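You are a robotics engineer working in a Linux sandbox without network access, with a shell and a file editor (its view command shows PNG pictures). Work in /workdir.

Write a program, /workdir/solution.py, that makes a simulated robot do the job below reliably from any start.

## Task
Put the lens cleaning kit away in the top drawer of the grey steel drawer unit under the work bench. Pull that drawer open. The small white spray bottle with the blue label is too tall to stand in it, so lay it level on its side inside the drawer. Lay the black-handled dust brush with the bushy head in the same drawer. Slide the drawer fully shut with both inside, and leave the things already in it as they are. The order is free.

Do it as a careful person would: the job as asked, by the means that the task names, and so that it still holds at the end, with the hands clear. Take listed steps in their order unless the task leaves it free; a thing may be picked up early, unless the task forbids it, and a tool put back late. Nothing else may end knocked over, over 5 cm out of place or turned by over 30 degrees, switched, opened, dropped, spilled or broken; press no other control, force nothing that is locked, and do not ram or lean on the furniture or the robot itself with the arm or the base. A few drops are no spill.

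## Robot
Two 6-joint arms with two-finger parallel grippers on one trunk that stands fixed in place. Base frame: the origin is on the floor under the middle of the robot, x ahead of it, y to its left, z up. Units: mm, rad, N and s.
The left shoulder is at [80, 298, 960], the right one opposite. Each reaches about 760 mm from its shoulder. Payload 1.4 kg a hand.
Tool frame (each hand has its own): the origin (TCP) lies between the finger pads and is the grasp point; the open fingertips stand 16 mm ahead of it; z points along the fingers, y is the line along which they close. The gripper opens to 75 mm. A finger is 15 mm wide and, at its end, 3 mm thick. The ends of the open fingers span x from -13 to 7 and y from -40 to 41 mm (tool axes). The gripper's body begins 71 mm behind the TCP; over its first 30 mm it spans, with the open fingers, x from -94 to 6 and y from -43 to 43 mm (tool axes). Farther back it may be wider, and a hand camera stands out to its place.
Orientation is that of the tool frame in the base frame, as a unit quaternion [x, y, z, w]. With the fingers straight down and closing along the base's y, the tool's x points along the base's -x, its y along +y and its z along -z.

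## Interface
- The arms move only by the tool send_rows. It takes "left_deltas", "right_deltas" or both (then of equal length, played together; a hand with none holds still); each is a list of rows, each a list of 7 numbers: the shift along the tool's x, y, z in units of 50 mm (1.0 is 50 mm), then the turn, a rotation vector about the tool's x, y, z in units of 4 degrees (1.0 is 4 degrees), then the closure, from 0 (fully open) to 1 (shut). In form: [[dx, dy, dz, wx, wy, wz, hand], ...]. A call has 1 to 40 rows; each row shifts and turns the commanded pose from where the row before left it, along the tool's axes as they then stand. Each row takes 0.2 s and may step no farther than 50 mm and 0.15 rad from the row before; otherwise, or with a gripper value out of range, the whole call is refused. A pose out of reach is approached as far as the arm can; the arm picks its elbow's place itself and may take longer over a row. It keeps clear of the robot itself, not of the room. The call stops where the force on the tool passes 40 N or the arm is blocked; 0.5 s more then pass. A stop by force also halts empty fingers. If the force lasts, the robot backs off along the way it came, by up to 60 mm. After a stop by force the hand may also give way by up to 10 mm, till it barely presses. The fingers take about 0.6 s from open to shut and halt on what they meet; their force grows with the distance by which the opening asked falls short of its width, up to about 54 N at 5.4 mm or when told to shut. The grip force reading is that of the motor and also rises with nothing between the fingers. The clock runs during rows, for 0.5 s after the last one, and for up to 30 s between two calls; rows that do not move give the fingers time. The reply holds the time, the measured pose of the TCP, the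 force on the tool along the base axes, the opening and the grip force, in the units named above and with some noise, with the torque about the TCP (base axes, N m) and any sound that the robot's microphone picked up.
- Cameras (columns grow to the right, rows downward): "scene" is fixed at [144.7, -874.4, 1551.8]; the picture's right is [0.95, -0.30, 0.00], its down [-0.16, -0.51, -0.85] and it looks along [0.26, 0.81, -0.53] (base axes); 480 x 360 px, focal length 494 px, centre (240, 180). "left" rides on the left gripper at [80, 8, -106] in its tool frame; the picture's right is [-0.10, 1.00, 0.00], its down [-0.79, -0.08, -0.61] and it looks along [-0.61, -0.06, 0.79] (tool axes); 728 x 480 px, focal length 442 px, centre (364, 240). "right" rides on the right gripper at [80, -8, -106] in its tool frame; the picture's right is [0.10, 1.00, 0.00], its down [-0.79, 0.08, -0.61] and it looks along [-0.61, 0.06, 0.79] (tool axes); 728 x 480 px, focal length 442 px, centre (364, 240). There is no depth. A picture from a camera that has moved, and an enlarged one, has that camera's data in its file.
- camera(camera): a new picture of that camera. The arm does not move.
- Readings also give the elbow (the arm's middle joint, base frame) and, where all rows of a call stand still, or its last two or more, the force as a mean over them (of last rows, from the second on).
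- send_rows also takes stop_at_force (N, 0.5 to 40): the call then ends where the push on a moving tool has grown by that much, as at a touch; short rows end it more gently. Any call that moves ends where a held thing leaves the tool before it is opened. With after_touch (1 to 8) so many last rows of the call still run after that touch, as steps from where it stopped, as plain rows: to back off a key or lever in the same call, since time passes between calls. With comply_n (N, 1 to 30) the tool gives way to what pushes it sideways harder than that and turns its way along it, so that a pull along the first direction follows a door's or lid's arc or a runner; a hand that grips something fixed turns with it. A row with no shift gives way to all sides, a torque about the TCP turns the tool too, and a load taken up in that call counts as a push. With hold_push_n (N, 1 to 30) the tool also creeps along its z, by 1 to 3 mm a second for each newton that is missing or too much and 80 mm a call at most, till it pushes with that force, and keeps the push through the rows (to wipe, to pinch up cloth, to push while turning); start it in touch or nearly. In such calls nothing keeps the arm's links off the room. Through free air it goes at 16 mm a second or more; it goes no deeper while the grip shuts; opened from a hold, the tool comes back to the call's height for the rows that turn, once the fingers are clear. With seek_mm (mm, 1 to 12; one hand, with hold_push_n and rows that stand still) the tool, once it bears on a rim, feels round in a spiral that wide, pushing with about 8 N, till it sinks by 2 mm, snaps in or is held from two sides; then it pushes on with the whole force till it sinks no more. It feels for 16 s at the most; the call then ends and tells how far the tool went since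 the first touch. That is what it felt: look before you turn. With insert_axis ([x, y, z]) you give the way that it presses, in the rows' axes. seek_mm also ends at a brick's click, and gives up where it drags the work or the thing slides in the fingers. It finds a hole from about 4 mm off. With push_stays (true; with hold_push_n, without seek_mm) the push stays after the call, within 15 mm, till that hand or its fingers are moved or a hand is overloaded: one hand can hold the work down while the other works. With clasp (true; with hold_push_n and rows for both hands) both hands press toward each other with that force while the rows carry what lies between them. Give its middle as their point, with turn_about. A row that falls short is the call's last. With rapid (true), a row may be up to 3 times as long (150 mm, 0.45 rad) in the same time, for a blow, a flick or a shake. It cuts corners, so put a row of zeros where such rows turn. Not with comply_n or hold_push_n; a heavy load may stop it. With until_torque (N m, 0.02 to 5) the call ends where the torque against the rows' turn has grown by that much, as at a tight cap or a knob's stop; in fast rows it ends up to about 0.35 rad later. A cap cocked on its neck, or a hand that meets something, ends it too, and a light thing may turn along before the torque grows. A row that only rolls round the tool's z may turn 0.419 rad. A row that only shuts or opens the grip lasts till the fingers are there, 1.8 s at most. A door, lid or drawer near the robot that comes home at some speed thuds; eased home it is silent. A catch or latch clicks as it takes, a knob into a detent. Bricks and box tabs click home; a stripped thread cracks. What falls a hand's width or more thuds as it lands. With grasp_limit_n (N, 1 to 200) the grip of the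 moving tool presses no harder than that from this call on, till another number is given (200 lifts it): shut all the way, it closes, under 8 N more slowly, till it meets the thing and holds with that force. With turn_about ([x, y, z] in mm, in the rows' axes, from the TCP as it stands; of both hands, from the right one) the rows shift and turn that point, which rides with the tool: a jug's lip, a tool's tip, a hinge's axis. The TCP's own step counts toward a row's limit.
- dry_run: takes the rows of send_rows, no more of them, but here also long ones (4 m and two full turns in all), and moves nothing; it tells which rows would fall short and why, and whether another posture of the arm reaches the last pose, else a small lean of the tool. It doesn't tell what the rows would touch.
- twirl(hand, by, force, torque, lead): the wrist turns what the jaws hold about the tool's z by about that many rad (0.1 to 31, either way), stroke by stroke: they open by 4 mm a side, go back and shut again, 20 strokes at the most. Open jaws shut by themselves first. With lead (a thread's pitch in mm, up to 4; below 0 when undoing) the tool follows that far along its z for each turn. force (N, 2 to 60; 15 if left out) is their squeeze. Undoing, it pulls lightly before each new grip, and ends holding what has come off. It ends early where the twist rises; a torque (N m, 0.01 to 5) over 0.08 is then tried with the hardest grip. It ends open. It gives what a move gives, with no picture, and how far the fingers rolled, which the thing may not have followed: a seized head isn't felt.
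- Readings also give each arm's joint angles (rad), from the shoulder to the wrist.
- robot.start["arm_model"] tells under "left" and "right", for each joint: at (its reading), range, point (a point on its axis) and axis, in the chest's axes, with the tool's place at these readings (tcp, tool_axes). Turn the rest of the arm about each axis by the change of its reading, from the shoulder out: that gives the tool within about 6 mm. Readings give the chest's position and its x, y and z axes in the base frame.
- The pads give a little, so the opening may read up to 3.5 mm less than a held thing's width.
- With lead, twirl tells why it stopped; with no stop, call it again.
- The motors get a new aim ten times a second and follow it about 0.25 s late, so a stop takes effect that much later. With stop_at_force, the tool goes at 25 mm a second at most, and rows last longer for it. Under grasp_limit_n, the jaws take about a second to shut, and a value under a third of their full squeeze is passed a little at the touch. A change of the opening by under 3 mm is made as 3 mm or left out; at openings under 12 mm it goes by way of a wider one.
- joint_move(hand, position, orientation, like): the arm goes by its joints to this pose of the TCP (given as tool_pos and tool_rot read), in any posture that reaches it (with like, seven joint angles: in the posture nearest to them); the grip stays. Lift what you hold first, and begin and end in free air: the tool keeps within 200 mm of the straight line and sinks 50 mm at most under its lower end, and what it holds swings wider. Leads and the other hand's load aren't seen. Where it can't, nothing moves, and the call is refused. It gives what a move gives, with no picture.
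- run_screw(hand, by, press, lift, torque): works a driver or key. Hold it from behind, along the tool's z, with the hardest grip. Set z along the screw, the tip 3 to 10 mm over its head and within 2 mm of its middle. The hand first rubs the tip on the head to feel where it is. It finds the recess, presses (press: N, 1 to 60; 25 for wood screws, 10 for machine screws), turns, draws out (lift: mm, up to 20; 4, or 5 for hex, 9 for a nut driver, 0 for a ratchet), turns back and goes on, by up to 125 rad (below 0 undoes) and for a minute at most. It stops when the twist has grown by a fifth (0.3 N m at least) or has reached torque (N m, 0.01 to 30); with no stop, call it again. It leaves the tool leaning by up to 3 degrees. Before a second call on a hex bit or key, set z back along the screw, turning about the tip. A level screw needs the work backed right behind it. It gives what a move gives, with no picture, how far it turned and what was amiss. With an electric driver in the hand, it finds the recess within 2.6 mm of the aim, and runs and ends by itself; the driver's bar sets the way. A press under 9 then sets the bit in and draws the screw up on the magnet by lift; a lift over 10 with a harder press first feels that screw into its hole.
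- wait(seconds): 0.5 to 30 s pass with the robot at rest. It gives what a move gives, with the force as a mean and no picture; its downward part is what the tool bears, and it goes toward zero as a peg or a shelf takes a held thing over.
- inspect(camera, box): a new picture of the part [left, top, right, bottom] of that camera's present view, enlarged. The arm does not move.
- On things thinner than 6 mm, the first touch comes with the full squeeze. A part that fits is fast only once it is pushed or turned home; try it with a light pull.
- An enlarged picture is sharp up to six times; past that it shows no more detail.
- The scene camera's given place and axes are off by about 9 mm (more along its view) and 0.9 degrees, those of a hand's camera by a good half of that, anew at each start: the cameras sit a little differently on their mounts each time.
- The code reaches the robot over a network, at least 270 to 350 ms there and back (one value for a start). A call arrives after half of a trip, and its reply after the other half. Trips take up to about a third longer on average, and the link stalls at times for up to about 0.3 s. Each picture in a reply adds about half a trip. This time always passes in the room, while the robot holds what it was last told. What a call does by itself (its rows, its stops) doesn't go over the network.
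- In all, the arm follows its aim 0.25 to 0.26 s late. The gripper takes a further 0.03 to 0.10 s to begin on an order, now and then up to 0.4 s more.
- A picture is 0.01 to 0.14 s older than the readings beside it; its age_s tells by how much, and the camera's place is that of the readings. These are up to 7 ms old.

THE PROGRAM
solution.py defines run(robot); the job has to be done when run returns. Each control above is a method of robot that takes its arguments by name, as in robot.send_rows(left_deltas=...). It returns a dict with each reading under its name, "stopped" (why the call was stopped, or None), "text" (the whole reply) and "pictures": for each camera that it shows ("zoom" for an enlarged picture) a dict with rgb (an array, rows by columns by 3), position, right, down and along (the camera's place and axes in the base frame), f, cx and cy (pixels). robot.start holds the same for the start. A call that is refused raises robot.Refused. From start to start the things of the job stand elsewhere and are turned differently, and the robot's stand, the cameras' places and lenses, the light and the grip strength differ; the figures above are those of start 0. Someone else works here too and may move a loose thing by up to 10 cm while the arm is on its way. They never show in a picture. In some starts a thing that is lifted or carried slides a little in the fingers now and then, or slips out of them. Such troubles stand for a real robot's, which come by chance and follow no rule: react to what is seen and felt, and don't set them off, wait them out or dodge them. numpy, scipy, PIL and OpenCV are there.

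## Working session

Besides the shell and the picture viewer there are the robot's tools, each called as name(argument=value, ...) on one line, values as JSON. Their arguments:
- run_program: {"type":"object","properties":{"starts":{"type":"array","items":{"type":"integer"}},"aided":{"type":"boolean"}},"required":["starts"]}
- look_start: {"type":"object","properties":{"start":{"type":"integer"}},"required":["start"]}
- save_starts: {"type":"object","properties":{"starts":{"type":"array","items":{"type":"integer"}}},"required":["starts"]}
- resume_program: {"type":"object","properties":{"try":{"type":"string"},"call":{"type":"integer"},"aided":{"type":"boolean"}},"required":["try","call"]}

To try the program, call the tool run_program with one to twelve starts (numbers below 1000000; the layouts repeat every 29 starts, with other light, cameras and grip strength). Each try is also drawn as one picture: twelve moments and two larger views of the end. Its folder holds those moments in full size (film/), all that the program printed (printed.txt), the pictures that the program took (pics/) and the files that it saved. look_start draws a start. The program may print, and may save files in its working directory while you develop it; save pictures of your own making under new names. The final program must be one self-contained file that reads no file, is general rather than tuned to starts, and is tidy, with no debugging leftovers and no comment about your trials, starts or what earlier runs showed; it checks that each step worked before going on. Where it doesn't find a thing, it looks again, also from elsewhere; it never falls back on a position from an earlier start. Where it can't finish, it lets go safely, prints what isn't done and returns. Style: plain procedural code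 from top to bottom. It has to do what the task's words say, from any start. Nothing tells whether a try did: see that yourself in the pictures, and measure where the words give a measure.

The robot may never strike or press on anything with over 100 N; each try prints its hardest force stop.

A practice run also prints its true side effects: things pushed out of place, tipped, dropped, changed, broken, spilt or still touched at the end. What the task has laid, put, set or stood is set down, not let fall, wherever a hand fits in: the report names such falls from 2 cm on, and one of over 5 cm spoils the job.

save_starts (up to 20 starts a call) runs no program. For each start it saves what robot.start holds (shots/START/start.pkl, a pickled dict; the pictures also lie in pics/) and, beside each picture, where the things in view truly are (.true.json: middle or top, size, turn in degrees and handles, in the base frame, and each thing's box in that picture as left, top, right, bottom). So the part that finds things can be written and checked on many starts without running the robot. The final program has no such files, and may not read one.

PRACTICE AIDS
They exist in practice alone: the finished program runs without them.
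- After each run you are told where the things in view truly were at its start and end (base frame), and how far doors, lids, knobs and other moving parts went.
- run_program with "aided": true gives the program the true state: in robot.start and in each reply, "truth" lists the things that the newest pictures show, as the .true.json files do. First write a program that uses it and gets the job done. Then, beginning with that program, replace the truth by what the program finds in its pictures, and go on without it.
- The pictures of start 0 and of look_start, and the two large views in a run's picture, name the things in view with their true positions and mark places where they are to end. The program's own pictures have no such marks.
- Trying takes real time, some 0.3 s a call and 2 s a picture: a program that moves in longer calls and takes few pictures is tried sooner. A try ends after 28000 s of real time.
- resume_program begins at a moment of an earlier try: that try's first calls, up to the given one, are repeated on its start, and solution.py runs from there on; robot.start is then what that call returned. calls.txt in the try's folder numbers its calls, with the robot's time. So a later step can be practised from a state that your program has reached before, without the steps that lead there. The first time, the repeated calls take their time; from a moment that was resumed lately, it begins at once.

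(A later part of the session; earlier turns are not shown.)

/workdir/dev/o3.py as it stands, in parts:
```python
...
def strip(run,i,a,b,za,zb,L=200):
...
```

run_program(starts=[2031,2034,2045,2047,2048,2056,2049,2053,2035,2043,2058,2052])

```text
start 2031: the program ran to its end; ended at 593 s after 284 calls; force stops 0; side effects: none; picture: runs/034_start2031/film.png
truly, at the start (base frame, mm): top drawer middle [758.0, 8.0, 560.0], slid to 0.0 (shut 0.0, open 380.0); lens cleaner spray middle [689.0, 18.0, 801.0], turned -176.0 degrees; dust brush middle [644.0, -147.0, 756.0], turned 103.0 degrees; lens cleaner pump head middle [689.0, 18.0, 875.0], slid to -0.0 (shut 0.0, open 5.0)
truly, at the end (base frame, mm): top drawer middle [758.0, 8.0, 560.0], slid to -0.0 (shut 0.0, open 380.0)
truly, parts that move: top drawer slides from 0 (shut) to 380 (open) mm: 0 at the start, 0 to 316 on the way, -0 at the end; lens cleaner pump head slides from 0 (shut) to 5 (open) mm: -0 at the start, -0 to -0 on the way, -0 at the end; second drawer slides from 0 (shut) to 380 (open) mm: 0 at the start, 0 to 0 on the way, 0 at the end; third drawer slides from 0 (shut) to 380 (open) mm: 0 at the start, 0 to 0 on the way, 0 at the end; red card case lid turns from 0 (shut) to 125 (open) degrees: -0 at the start, -0 to -0 on the way, -0 at the end; shutter button slides from 0 (shut) to 2 (open) mm: -0 at the start, -0 to -0 on the way, -0 at the end; camera power dial turns from 0 (shut) to 45 (open) degrees: 0 at the start, 0 to 0 on the way, 0 at the end; camera battery door turns from 0 (shut) to 120 (open) degrees: 0 at the start, 0 to 0 on the way, 0 at the end
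Putting the dust brush away: the dust brush isn't between the fingers.

start 2034: the program ran to its end; ended at 522 s after 252 calls; force stops 0; side effects: none; picture: runs/034_start2034/film.png
truly, at the start (base frame, mm): top drawer middle [754.0, 4.0, 560.0], slid to 0.0 (shut 0.0, open 380.0); lens cleaner spray middle [713.0, 180.0, 801.0], turned -154.0 degrees; dust brush middle [643.0, -138.0, 756.0], turned -8.0 degrees; lens cleaner pump head middle [713.0, 180.0, 875.0], slid to -0.0 (shut 0.0, open 5.0)
truly, at the end (base frame, mm): top drawer middle [754.0, 4.0, 560.0], slid to -0.0 (shut 0.0, open 380.0)
truly, parts that move: top drawer slides from 0 (shut) to 380 (open) mm: 0 at the start, 0 to 312.2 on the way, -0 at the end; lens cleaner pump head slides from 0 (shut) to 5 (open) mm: -0 at the start, -0 to -0 on the way, -0 at the end; second drawer slides from 0 (shut) to 380 (open) mm: 0 at the start, 0 to 0 on the way, 0 at the end; third drawer slides from 0 (shut) to 380 (open) mm: 0 at the start, 0 to 0 on the way, 0 at the end; red card case lid turns from 0 (shut) to 125 (open) degrees: -0 at the start, -0 to -0 on the way, -0 at the end; cupboard wing latch turns from 0 (shut) to 90 (open) degrees: 90 at the start, 90 to 90 on the way, 90 at the end; right cupboard door turns from 0 (shut) to 128 (open) degrees: 118 at the start, 118 to 118 on the way, 118 at the end; camera power dial turns from 0 (shut) to 45 (open) degrees: 0 at the start, 0 to 0 on the way, 0 at the end

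start 2045: the program ran to its end; ended at 437 s after 229 calls; force stops 0; side effects: none; picture: runs/034_start2045/film.png
truly, at the start (base frame, mm): top drawer middle [704.0, -275.0, 560.0], slid to 0.0 (shut 0.0, open 380.0); lens cleaner spray middle [749.0, -98.0, 801.0], turned 146.0 degrees; dust brush middle [533.0, -191.0, 756.0], turned -153.0 degrees
truly, at the end (base frame, mm): top drawer middle [704.0, -275.0, 560.0], slid to 0.2 (shut 0.0, open 380.0)
truly, parts that move: top drawer slides from 0 (shut) to 380 (open) mm: 0 at the start, 0 to 313.5 on the way, 0.2 at the end; lens cleaner pump head slides from 0 (shut) to 5 (open) mm: -0 at the start, -0 to -0 on the way, -0 at the end; second drawer slides from 0 (shut) to 380 (open) mm: 0 at the start, 0 to 0 on the way, 0 at the end; third drawer slides from 0 (shut) to 380 (open) mm: 0 at the start, 0 to 0 on the way, 0 at the end; red card case lid turns from 0 (shut) to 125 (open) degrees: -0 at the start, -0 to -0 on the way, -0 at the end; right cupboard door turns from 0 (shut) to 128 (open) degrees: 118 at the start, 118 to 118 on the way, 118 at the end; camera power dial turns from 0 (shut) to 45 (open) degrees: 0 at the start, 0 to 0 on the way, 0 at the end; camera battery door turns from 0 (shut) to 120 (open) degrees: 0 at the start, 0 to 0 on the way, 0 at the end

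start 2047: the program ran to its end; ended at 541 s after 245 calls; force stops 0; side effects: none; picture: runs/034_start2047/film.png
truly, at the start (base frame, mm): top drawer middle [745.0, -30.0, 560.0], slid to 0.0 (shut 0.0, open 380.0); lens cleaner spray middle [581.0, 70.0, 801.0], turned 135.0 degrees; dust brush middle [634.0, -287.0, 756.0], turned 132.0 degrees; lens cleaner pump head middle [581.0, 70.0, 875.0], slid to -0.0 (shut 0.0, open 5.0)
truly, at the end (base frame, mm): top drawer middle [745.0, -30.0, 560.0], slid to -0.0 (shut 0.0, open 380.0)
truly, parts that move: top drawer slides from 0 (shut) to 380 (open) mm: 0 at the start, 0 to 309 on the way, -0 at the end; lens cleaner pump head slides from 0 (shut) to 5 (open) mm: -0 at the start, -0 to -0 on the way, -0 at the end; second drawer slides from 0 (shut) to 380 (open) mm: 0 at the start, 0 to 0 on the way, 0 at the end; third drawer slides from 0 (shut) to 380 (open) mm: 0 at the start, 0 to 0 on the way, 0 at the end; red card case lid turns from 0 (shut) to 125 (open) degrees: -0 at the start, -0 to -0 on the way, -0 at the end; camera power dial turns from 0 (shut) to 45 (open) degrees: 0 at the start, 0 to 0 on the way, 0 at the end; camera battery door turns from 0 (shut) to 120 (open) degrees: 0 at the start, 0 to 0 on the way, 0 at the end; shutter button slides from 0 (shut) to 2 (open) mm: -0 at the start, -0 to -0 on the way, -0 at the end

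start 2048: the program ran to its end; ended at 420 s after 219 calls; force stops 0; side effects: none; picture: runs/034_start2048/film.png
truly, at the start (base frame, mm): top drawer middle [719.0, -286.0, 560.0], slid to 0.0 (shut 0.0, open 380.0); lens cleaner spray middle [735.0, -113.0, 801.0], turned -56.0 degrees; dust brush middle [636.0, -239.0, 756.0], turned -140.0 degrees; lens cleaner pump head middle [735.0, -113.0, 875.0], slid to -0.0 (shut 0.0, open 5.0)
truly, at the end (base frame, mm): top drawer middle [719.0, -286.0, 560.0], slid to 0.3 (shut 0.0, open 380.0)
truly, parts that move: top drawer slides from 0 (shut) to 380 (open) mm: 0 at the start, 0 to 315.5 on the way, 0.3 at the end; lens cleaner pump head slides from 0 (shut) to 5 (open) mm: -0 at the start, -0 to -0 on the way, -0 at the end; second drawer slides from 0 (shut) to 380 (open) mm: 0 at the start, 0 to 0 on the way, 0 at the end; third drawer slides from 0 (shut) to 380 (open) mm: 0 at the start, 0 to 0 on the way, 0 at the end; red card case lid turns from 0 (shut) to 125 (open) degrees: -0 at the start, -0 to -0 on the way, -0 at the end; camera power dial turns from 0 (shut) to 45 (open) degrees: 0 at the start, 0 to 0 on the way, 0 at the end; camera battery door turns from 0 (shut) to 120 (open) degrees: 0 at the start, 0 to 0 on the way, 0 at the end; right cupboard door turns from 0 (shut) to 128 (open) degrees: 118 at the start, 118 to 118 on the way, 118 at the end

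start 2056: the program ran to its end; ended at 1012 s after 483 calls; force stops 0; side effects: none; picture: runs/034_start2056/film.png
truly, at the start (base frame, mm): top drawer middle [729.0, -12.0, 560.0], slid to 0.0 (shut 0.0, open 380.0); lens cleaner spray middle [731.0, 143.0, 801.0], turned 64.0 degrees; dust brush middle [594.0, -64.0, 756.0], turned 126.0 degrees; lens cleaner pump head middle [731.0, 143.0, 875.0], slid to -0.0 (shut 0.0, open 5.0)
truly, at the end (base frame, mm): top drawer middle [729.0, -12.0, 560.0], slid to -0.0 (shut 0.0, open 380.0)
truly, parts that move: top drawer slides from 0 (shut) to 380 (open) mm: 0 at the start, 0 to 318.7 on the way, -0 at the end; lens cleaner pump head slides from 0 (shut) to 5 (open) mm: -0 at the start, -0 to -0 on the way, -0 at the end; second drawer slides from 0 (shut) to 380 (open) mm: 0 at the start, 0 to 0 on the way, 0 at the end; third drawer slides from 0 (shut) to 380 (open) mm: 0 at the start, 0 to 0 on the way, 0 at the end; red card case lid turns from 0 (shut) to 125 (open) degrees: -0 at the start, -0 to -0 on the way, -0 at the end; cupboard wing latch turns from 0 (shut) to 90 (open) degrees: 90 at the start, 90 to 90 on the way, 90 at the end; shutter button slides from 0 (shut) to 2 (open) mm: -0 at the start, -0 to -0 on the way, -0 at the end; camera power dial turns from 0 (shut) to 45 (open) degrees: 0 at the start, 0 to 0 on the way, 0 at the end
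Putting the dust brush away: the right arm was stopped (stopped in row 1 (right hand): the arm was blocked).
Putting the dust brush away: the right arm was stopped (stopped in row 3 (right hand): the arm was blocked (forearm on something outside)).

start 2049: the program ran to its end; ended at 579 s after 284 calls; force stops 0; side effects: none; picture: runs/034_start2049/film.png
truly, at the start (base frame, mm): top drawer middle [712.0, 279.0, 560.0], slid to 0.0 (shut 0.0, open 380.0); lens cleaner spray middle [579.0, 182.0, 801.0], turned 159.0 degrees; dust brush middle [701.0, 22.0, 756.0], turned 99.0 degrees; ultra-wide lens front cap middle [332.0, 759.0, 799.0], turned -72.0 degrees; ultra-wide lens focus ring middle [332.0, 759.0, 787.0], turned to 0.0 degrees (shut 0.0, open 120.0); ultra-wide lens middle [332.0, 759.0, 771.0], turned -72.0 degrees; ultra-wide lens aperture ring middle [332.0, 759.0, 760.0], turned to 0.0 degrees (shut 0.0, open 51.0); rear lens cap middle [332.0, 759.0, 747.0], turned -72.0 degrees; lens cleaner pump head middle [579.0, 182.0, 875.0], slid to -0.0 (shut 0.0, open 5.0); right cupboard door middle [688.0, 599.0, 990.0], turned to 118.0 degrees (shut 0.0, open 128.0)
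truly, at the end (base frame, mm): top drawer middle [711.0, 279.0, 560.0], slid to 0.3 (shut 0.0, open 380.0)
truly, parts that move: top drawer slides from 0 (shut) to 380 (open) mm: 0 at the start, 0 to 314 on the way, 0.3 at the end; ultra-wide lens focus ring turns from 0 (shut) to 120 (open) degrees: 0 at the start, 0 to 0 on the way, 0 at the end; ultra-wide lens aperture ring turns from 0 (shut) to 51 (open) degrees: 0 at the start, 0 to 0 on the way, 0 at the end; lens cleaner pump head slides from 0 (shut) to 5 (open) mm: -0 at the start, -0 to -0 on the way, -0 at the end; right cupboard door turns from 0 (shut) to 128 (open) degrees: 118 at the start, 118 to 118 on the way, 118 at the end; second drawer slides from 0 (shut) to 380 (open) mm: 0 at the start, 0 to 0 on the way, 0 at the end; third drawer slides from 0 (shut) to 380 (open) mm: 0 at the start, 0 to 0 on the way, 0 at the end; red card case lid turns from 0 (shut) to 125 (open) degrees: -0 at the start, -0 to -0 on the way, -0 at the end

start 2053: the program ran to its end; ended at 443 s after 213 calls; force stops 0; side effects: none; picture: runs/034_start2053/film.png
truly, at the start (base frame, mm): top drawer middle [573.0, -344.0, 560.0], slid to 0.0 (shut 0.0, open 380.0); lens cleaner spray middle [669.0, -156.0, 801.0], turned -75.0 degrees; dust brush middle [411.0, -252.0, 756.0], turned 169.0 degrees; gear log book middle [343.0, -502.0, 746.0], turned 180.0 degrees; pen middle [452.0, -455.0, 745.0], turned -92.0 degrees; camera battery door middle [509.0, -590.0, 777.0], turned to 0.0 degrees (shut 0.0, open 120.0); shutter button middle [533.0, -584.0, 813.0], slid to -0.0 (shut 0.0, open 2.0); small lens hood middle [524.0, -435.0, 757.0], turned -166.0 degrees; camera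 lens cap middle [578.0, -529.0, 772.0], turned -176.0 degrees; compact camera middle [578.0, -572.0, 775.0], turned -176.0 degrees; camera power dial middle [618.0, -588.0, 815.0], turned to 0.0 degrees (shut 0.0, open 45.0); desk lamp middle [367.0, -852.0, 968.0], turned 174.0 degrees
truly, at the end (base frame, mm): top drawer middle [573.0, -344.0, 560.0], slid to 0.0 (shut 0.0, open 380.0); desk lamp middle [367.0, -852.0, 968.0], turned 174.0 degrees
truly, parts that move: top drawer slides from 0 (shut) to 380 (open) mm: 0 at the start, 0 to 312.8 on the way, 0 at the end; camera battery door turns from 0 (shut) to 120 (open) degrees: 0 at the start, 0 to 0 on the way, 0 at the end; shutter button slides from 0 (shut) to 2 (open) mm: -0 at the start, -0 to -0 on the way, -0 at the end; camera power dial turns from 0 (shut) to 45 (open) degrees: 0 at the start, 0 to 0 on the way, 0 at the end; lens cleaner pump head slides from 0 (shut) to 5 (open) mm: -0 at the start, -0 to -0 on the way, -0 at the end; second drawer slides from 0 (shut) to 380 (open) mm: 0 at the start, 0 to 0 on the way, 0 at the end; third drawer slides from 0 (shut) to 380 (open) mm: 0 at the start, 0 to 0 on the way, 0 at the end; red card case lid turns from 0 (shut) to 125 (open) degrees: -0 at the start, -0 to -0 on the way, -0 at the end

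start 2035: the program ran to its end; ended at 561 s after 268 calls; force stops 0; side effects: none; picture: runs/034_start2035/film.png
truly, at the start (base frame, mm): top drawer middle [767.0, 42.0, 560.0], slid to 0.0 (shut 0.0, open 380.0); lens cleaner spray middle [550.0, 83.0, 801.0], turned 58.0 degrees; dust brush middle [730.0, -103.0, 756.0], turned -81.0 degrees; lens cleaner pump head middle [550.0, 83.0, 875.0], slid to -0.0 (shut 0.0, open 5.0)
truly, at the end (base frame, mm): top drawer middle [767.0, 42.0, 560.0], slid to 0.2 (shut 0.0, open 380.0)
truly, parts that move: top drawer slides from 0 (shut) to 380 (open) mm: 0 at the start, 0 to 315.8 on the way, 0.2 at the end; lens cleaner pump head slides from 0 (shut) to 5 (open) mm: -0 at the start, -0 to -0 on the way, -0 at the end; second drawer slides from 0 (shut) to 380 (open) mm: 0 at the start, 0 to 0 on the way, 0 at the end; third drawer slides from 0 (shut) to 380 (open) mm: 0 at the start, 0 to 0 on the way, 0 at the end; red card case lid turns from 0 (shut) to 125 (open) degrees: -0 at the start, -0 to -0 on the way, -0 at the end; cupboard wing latch turns from 0 (shut) to 90 (open) degrees: 90 at the start, 90 to 90 on the way, 90 at the end; shutter button slides from 0 (shut) to 2 (open) mm: -0 at the start, -0 to -0 on the way, -0 at the end; camera battery door turns from 0 (shut) to 120 (open) degrees: 0 at the start, 0 to 0 on the way, 0 at the end

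start 2043: the program ran to its end; ended at 447 s after 222 calls; force stops 0; side effects: none; picture: runs/034_start2043/film.png
truly, at the start (base frame, mm): top drawer middle [653.0, -241.0, 560.0], slid to 0.0 (shut 0.0, open 380.0); lens cleaner spray middle [611.0, -8.0, 801.0], turned -52.0 degrees; dust brush middle [606.0, -198.0, 756.0], turned 23.0 degrees; lens cleaner pump head middle [611.0, -8.0, 875.0], slid to -0.0 (shut 0.0, open 5.0); gear log book middle [552.0, -502.0, 746.0], turned -146.0 degrees; pen middle [616.0, -401.0, 745.0], turned -58.0 degrees
truly, at the end (base frame, mm): top drawer middle [653.0, -241.0, 560.0], slid to 0.1 (shut 0.0, open 380.0)
truly, parts that move: top drawer slides from 0 (shut) to 380 (open) mm: 0 at the start, 0 to 313.7 on the way, 0.1 at the end; lens cleaner pump head slides from 0 (shut) to 5 (open) mm: -0 at the start, -0 to -0 on the way, -0 at the end; second drawer slides from 0 (shut) to 380 (open) mm: 0 at the start, 0 to 0 on the way, 0 at the end; third drawer slides from 0 (shut) to 380 (open) mm: 0 at the start, 0 to 0 on the way, 0 at the end; red card case lid turns from 0 (shut) to 125 (open) degrees: -0 at the start, -0 to -0 on the way, -0 at the end; camera power dial turns from 0 (shut) to 45 (open) degrees: 0 at the start, 0 to 0 on the way, 0 at the end; camera battery door turns from 0 (shut) to 120 (open) degrees: 0 at the start, 0 to 0 on the way, 0 at the end

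start 2058: the program ran to its end; ended at 437 s after 220 calls; force stops 0; side effects: none; picture: runs/034_start2058/film.png
truly, at the start (base frame, mm): top drawer middle [700.0, -203.0, 560.0], slid to 0.0 (shut 0.0, open 380.0); lens cleaner spray middle [753.0, -84.0, 801.0], turned -6.0 degrees; dust brush middle [470.0, -230.0, 756.0], turned -34.0 degrees; gear log book middle [608.0, -466.0, 746.0], turned -144.0 degrees; pen middle [668.0, -364.0, 745.0], turned -56.0 degrees
truly, at the end (base frame, mm): top drawer middle [700.0, -203.0, 560.0], slid to 0.2 (shut 0.0, open 380.0)
truly, parts that move: top drawer slides from 0 (shut) to 380 (open) mm: 0 at the start, 0 to 311.4 on the way, 0.2 at the end; lens cleaner pump head slides from 0 (shut) to 5 (open) mm: -0 at the start, -0 to -0 on the way, -0 at the end; second drawer slides from 0 (shut) to 380 (open) mm: 0 at the start, 0 to 0 on the way, 0 at the end; third drawer slides from 0 (shut) to 380 (open) mm: 0 at the start, 0 to 0 on the way, 0 at the end; red card case lid turns from 0 (shut) to 125 (open) degrees: -0 at the start, -0 to -0 on the way, -0 at the end; camera battery door turns from 0 (shut) to 120 (open) degrees: 0 at the start, 0 to 0 on the way, 0 at the end; camera power dial turns from 0 (shut) to 45 (open) degrees: 0 at the start, 0 to 0 on the way, 0 at the end; right cupboard door turns from 0 (shut) to 128 (open) degrees: 118 at the start, 118 to 118 on the way, 118 at the end

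start 2052: the program ran to its end; ended at 499 s after 252 calls; force stops 0; side effects: none; picture: runs/034_start2052/film.png
truly, at the start (base frame, mm): top drawer middle [230.0, 693.0, 560.0], slid to 0.0 (shut 0.0, open 380.0); lens cleaner spray middle [267.0, 510.0, 801.0], turned -39.0 degrees; dust brush middle [365.0, 621.0, 756.0], turned 1.0 degrees; camera battery middle [111.0, 692.0, 750.0], turned 62.0 degrees
truly, at the end (base frame, mm): top drawer middle [230.0, 693.0, 560.0], slid to 0.0 (shut 0.0, open 380.0)
truly, parts that move: top drawer slides from 0 (shut) to 380 (open) mm: 0 at the start, 0 to 317 on the way, 0 at the end; second drawer slides from 0 (shut) to 380 (open) mm: 0 at the start, 0 to 0 on the way, 0 at the end; lens cleaner pump head slides from 0 (shut) to 5 (open) mm: -0 at the start, -0 to -0 on the way, -0 at the end; third drawer slides from 0 (shut) to 380 (open) mm: 0 at the start, 0 to 0 on the way, 0 at the end; red card case lid turns from 0 (shut) to 125 (open) degrees: -0 at the start, -0 to -0 on the way, -0 at the end; cupboard wing latch turns from 0 (shut) to 90 (open) degrees: 90 at the start, 90 to 90 on the way, 90 at the end; right cupboard door turns from 0 (shut) to 128 (open) degrees: 118 at the start, 118 to 118 on the way, 118 at the end; camera power dial turns from 0 (shut) to 45 (open) degrees: 0 at the start, 0 to 0 on the way, 0 at the end
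```

View /workdir/runs/034_start2056/film.png

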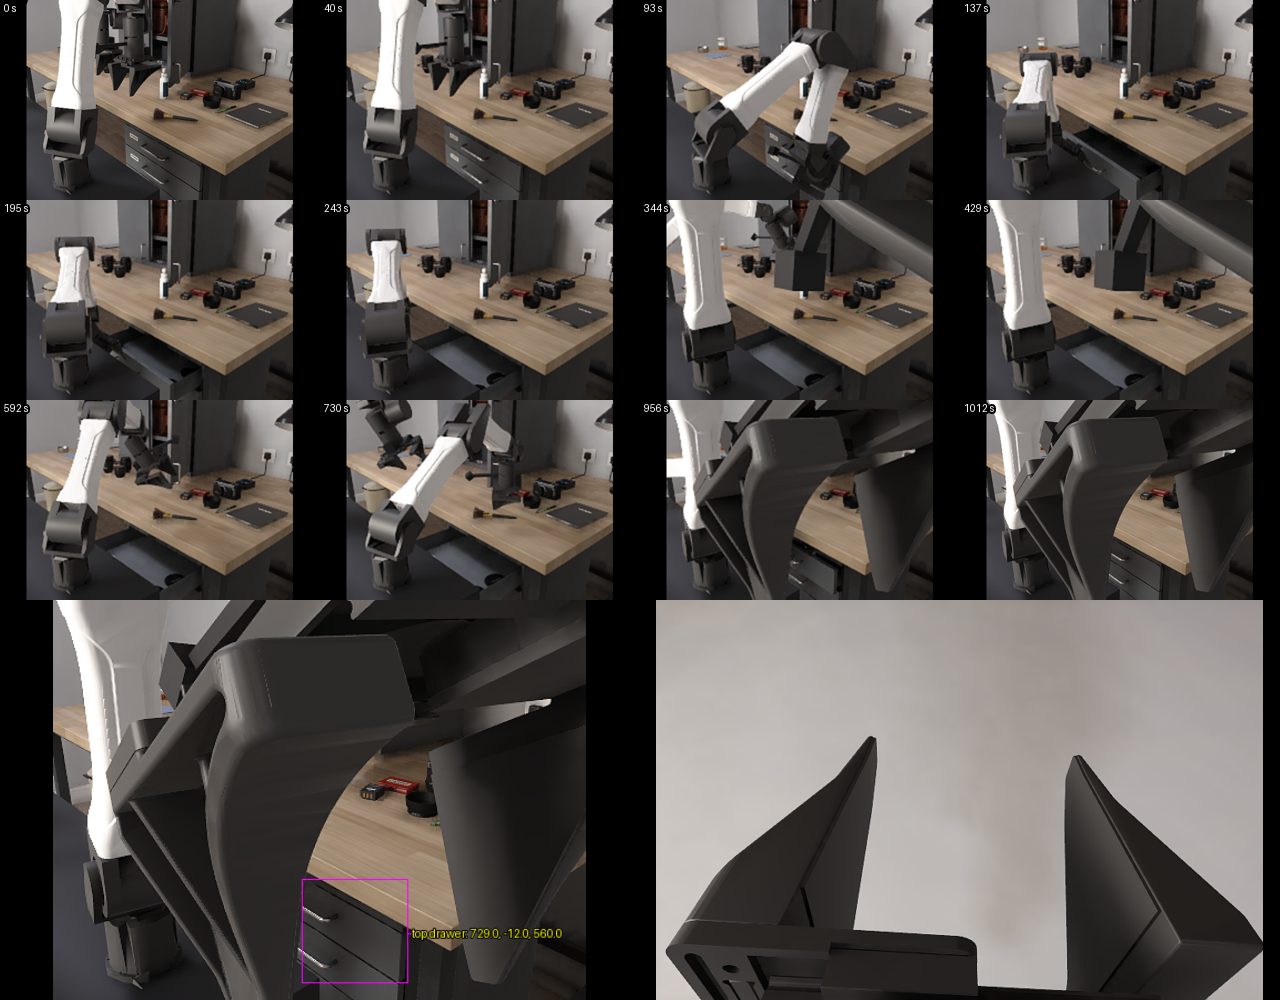

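```bash
cd /workdir && python3 - <<'E'
import glob,cv2,numpy as np
d='runs/034_start2056'
L=[l.split() for l in open(d+'/calls.txt') if l.strip() and l.split()[0].isdigit()]
print(*[f'{l[0]}@{float(l[1]):.0f}' for l in L if l[-1]=='camera'])
print('J',*[l[0] for l in L if l[-1]=='joint_move'])
P=sorted(glob.glob(d+'/pics/*.png'));C=[l for l in L if l[-1]=='camera']
ims=[]
for p,c in list(zip(P[3:],C))[-22:-2]:
    im=cv2.imread(p);im=cv2.resize((255*(im/255)**0.75).astype(np.uint8),(330,218));cv2.putText(im,c[0]+' '+p.split('_')[-1][0],(5,25),0,0.8,(0,0,255),2);ims.append(im)
cv2.imwrite('/workdir/dev/a.png',np.vstack([np.hstack(ims[i:i+5]) for i in range(0,len(ims),5)]))
E
```

```text
3@14 6@23 10@38 14@51 19@65 22@72 25@82 29@95 51@150 69@183 88@218 107@260 110@269 113@276 116@281 119@287 122@293 125@302 128@307 131@312 134@320 137@326 142@342 146@349 187@416 193@440 197@447 268@579 271@586 274@592 278@603 349@730 352@736 355@747 361@764 365@774 368@780 371@786 374@793 378@802 425@879 444@921 478@992 481@1002
J 1 4 7 11 15 17 20 23 26 30 33 45 49 52 63 67 70 82 86 89 101 105 108 111 114 117 120 123 126 129 132 135 138 140 143 155 158 177 185 188 191 194 212 215 231 261 266 269 272 275 294 297 313 341 346 350 353 356 359 362 366 369 372 375 393 396 415 423 426 438 442 445 447 471 475 479 482
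```

View /workdir/dev/a.png

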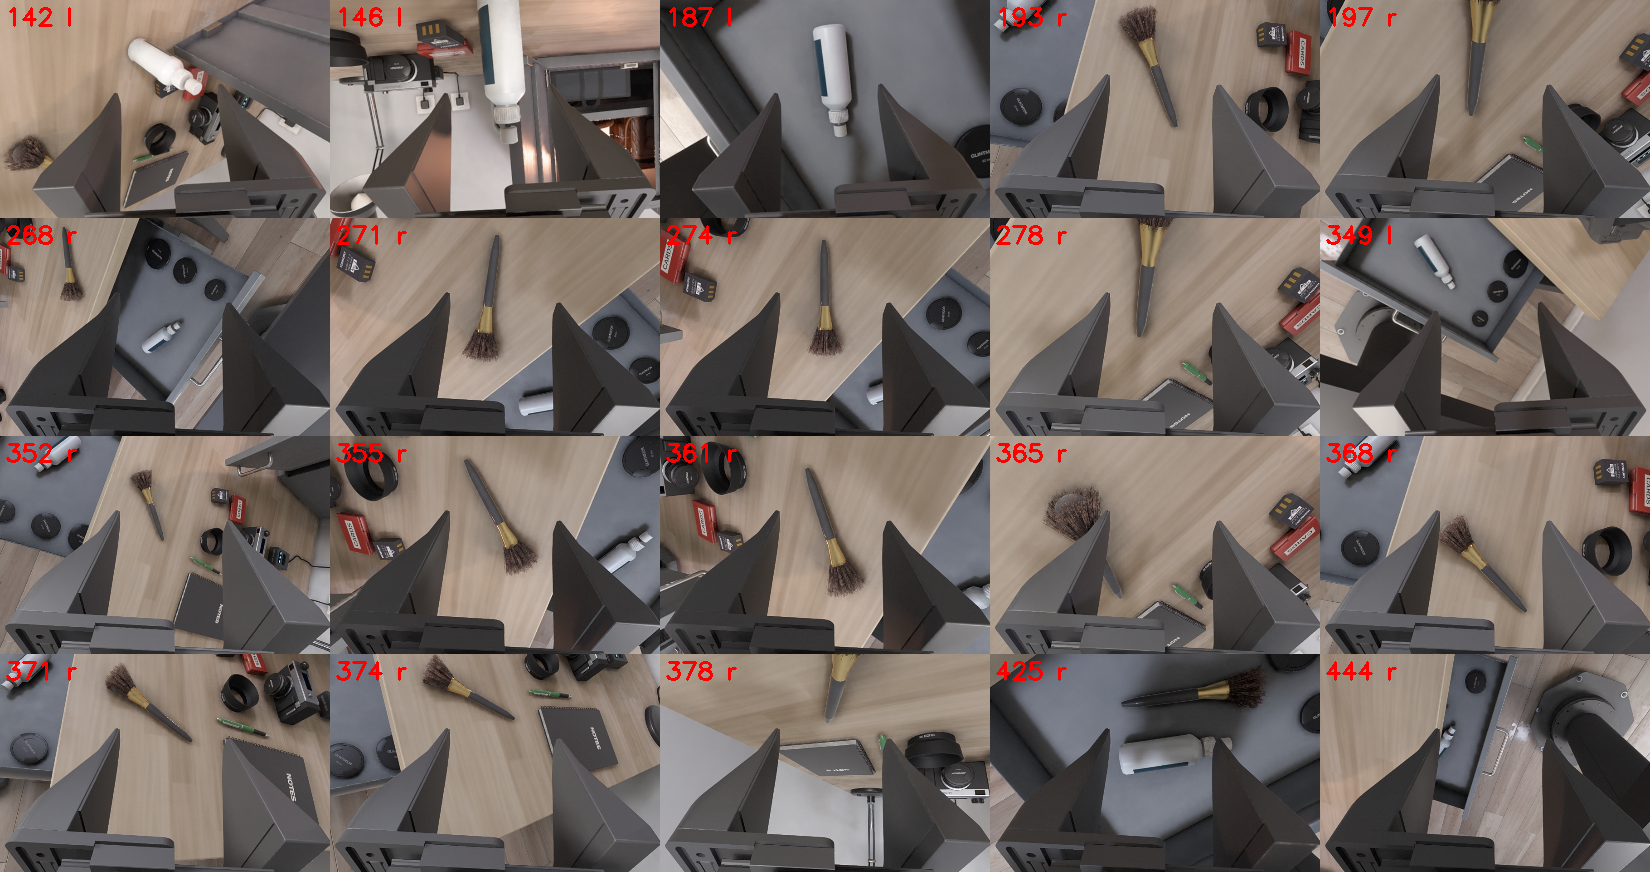

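```bash
cd /workdir && ls && ls runs 2>/dev/null | tail -30; cat dev/stub.py; cat dev/dr.py
```

```text
build.sh
dev
pics
runs
shots
solution.py
src
start0
030_start1025
030_start1026
030_start1027
030_start1029
030_start1030
030_start1031
030_start1033
030_start1034
030_start1035
030_start1036
030_start1040
031_start1008
031_start1030
032_start1020
032_start1030
032_start1033
032_start1035
033_start1030
034_start2031
034_start2034
034_start2035
034_start2043
034_start2045
034_start2047
034_start2048
034_start2049
034_start2052
034_start2053
034_start2056
034_start2058
def run(robot):
    s = robot.start
    print(s["left_joint angles"], s["left_tool_pos"], s["left_tool_rot"])
from f2 import *
np.set_printoptions(precision=1,suppress=True,linewidth=200)
w=world(1006%29)
th=truth(1006%29)
print({k:(v['centre']) for k,v in th.items() if k in('top drawer','right cupboard door','lens cleaner spray')})
print(apply(w['base'],[[617,515,990],[598,377,1172],[614,196,801],[621,53,756]]))
for k in th:
    if 'door' in k or 'latch' in k: print(th[k])
F=furniture()
for pos,rot in (([566.6, 244.8, 850.0],[0.279, 0.822, -0.232, 0.44]),([609.1, 202.4, 839.1],[0.277, 0.829, -0.229, 0.429]),([609.1, 202.4, 809.1],[0.277, 0.829, -0.229, 0.429])):
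    w['now']=dict(w['now'],left_tool_pos=pos,left_tool_rot=rot)
    q=joints_now(w,'left');c,r=arm_spheres(w,'left',q,40)
    for b in (9,10):
        d=distance(c,[F[b]])-r;i=np.argsort(d)[:4];print(b,i,d[i],apply(inv(frame(563,335,yaw=208*DEG)),c[i[:1]]))
print(one(20))
```

```bash
cd /workdir && ls runs/034_start2056; cat runs/034_start2056/printed.txt; sed -n 205,240p runs/034_start2056/calls.txt | cut -c1-260; echo; sed -n 295,318p runs/034_start2056/calls.txt | cut -c1-260; cat build.sh; ls src; cat dev/f2.py
```

```text
calls.txt
film
film.png
pics
printed.txt
solution.py
Putting the dust brush away: the right arm was stopped (stopped in row 1 (right hand): the arm was blocked).
Putting the dust brush away: the right arm was stopped (stopped in row 3 (right hand): the arm was blocked (forearm on something outside)).
205 457.0 s send_rows
206 458.3 s send_rows
207 459.6 s send_rows
208 460.9 s send_rows
209 462.1 s send_rows
210 464.3 s send_rows
211 465.9 s send_rows
212 467.0 s joint_move
213 468.3 s send_rows
214 470.2 s send_rows
215 471.4 s joint_move
216 480.7 s send_rows
217 489.2 s send_rows
218 490.3 s send_rows
219 491.6 s send_rows
220 492.9 s send_rows
221 494.2 s send_rows
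222 495.6 s send_rows
223 496.8 s send_rows
224 498.1 s send_rows
225 499.4 s send_rows
226 500.9 s send_rows
227 502.1 s send_rows
228 503.6 s send_rows
229 504.9 s send_rows
230 506.1 s send_rows
231 507.2 s joint_move
232 516.5 s send_rows
233 521.2 s send_rows
234 522.7 s send_rows
235 524.1 s send_rows
236 525.6 s send_rows
237 527.0 s send_rows
238 528.5 s send_rows
239 530.0 s send_rows
240 531.4 s send_rows

295 626.2 s send_rows
296 627.8 s send_rows
297 628.9 s joint_move
298 638.0 s send_rows
299 641.5 s send_rows
300 642.6 s send_rows
301 643.9 s send_rows
302 645.3 s send_rows
303 646.5 s send_rows
304 647.8 s send_rows
305 649.1 s send_rows
306 650.1 s send_rows
307 651.4 s send_rows
308 652.9 s send_rows
309 654.3 s send_rows
310 655.8 s send_rows
311 657.5 s send_rows
312 658.9 s send_rows
313 660.1 s joint_move
314 669.6 s send_rows
315 673.4 s send_rows
316 674.9 s send_rows
317 676.4 s send_rows
318 677.9 s send_rows
#!/bin/bash
cd /workdir
if [ "$1" = final ]; then cat src/[a-x]_*.py | grep -vE '^\s+log(_view|_fit)?\(' > solution.py; else cat src/[a-z]_*.py > solution.py; fi
python3 -c "import solution"; wc -l solution.py
a_geometry.py
b_edges.py
c_bench.py
c_things.py
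d_motion.py
e_looking.py
f_steps.py
g_run.py
z_dev.py
import sys,time,types;from util import *
for f in('a_geometry','b_edges','c_bench','c_things','d_motion','e_looking','f_steps'): exec(open(f'/workdir/src/{f}.py').read())
FIT=[]
def log_fit(w,name,pose,clear,share): FIT.append((pose,clear,share))
def log(*a): pass
def log_view(*a): pass
def truepose(w,t):
    c=apply(w['base'],[t['centre']])[0];yaw=t['yaw']*DEG+np.arctan2(w['base'][1,0],w['base'][0,0])
    if 'spray' in t['name']: return frame(c[0],c[1],BENCH_TOP+BOTTLE_FOOT,0,-np.pi/2)
    return frame(c[0],c[1],BENCH_TOP+10,yaw)
def world(s):
    th=truth(s);w=dict(base=inv(benchT(th)),error=AS_READ['error'],now=start(s),opening=0,contents=[],parked={},gap={h:75 for h in HANDS},rng=np.random.default_rng(0))
    for k in (29,58,0):
        if s+k<69: th={**truth(s+k),**th}
    w['things']={BOTTLE:truepose(w,th['lens cleaner spray']),BRUSH:truepose(w,th['dust brush'])}
    return w
def strokes(w,goal):
    out=''
    for _ in range(3):
        if abs(w['opening']-goal)<25: break
        try: hand,hold,way=plan_stroke(w,goal)
        except Trouble: out+='X';break
        w['opening']+=way[0][0,3]-way[-1][0,3];out+=f"{hand[0]}{hold[1]}>{w['opening']:.0f} "
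    return out
def one(s):
    w=world(s);t0=time.time();out=f'{s} '+strokes(w,320);o=w['opening']
    c=floor_points(w);tk=(np.min([norm(c[...,:2]-(u-o,-150),axis=-1) for u in(115,215,315)],0)<35).astype(np.uint8)
    w['floor']=CELL*cv2.distanceTransform(np.pad(1-tk[1:-1,1:-1],1),cv2.DIST_L2,5)
    for name in(BOTTLE,BRUSH):
        t1=time.time();room,hand,grip=plan_transfer(w,name)
        if hand is None: out+=' | NONE';continue
        a,tool=best_take(w,hand,name,grip);b,berth=best_berth(w,hand,name,grip)
        out+=f' | {hand[0]} {a:.0f} {b:.0f} +{grip[0,3]:.0f} gz {np.degrees(np.arcsin(grip[0,2])):.0f} gx{grip[0,0]:.0f} lean {np.degrees(np.arcsin(tool[2,1])):.0f} mis {np.degrees(np.arcsin(tool[:3,1]@w["things"][name][:3,0])):.0f} berth {berth[:2,3]} {np.degrees(np.arctan2(berth[1,0],berth[0,0])):.0f}'
        w['things'][name]=berth
    return out+' | '+strokes(w,0)+f' {time.time()-t0:.0f}s'
if __name__=='__main__':
    from multiprocessing import Pool
    for x in Pool(2).map(one,eval(sys.argv[1])): print(x)
```

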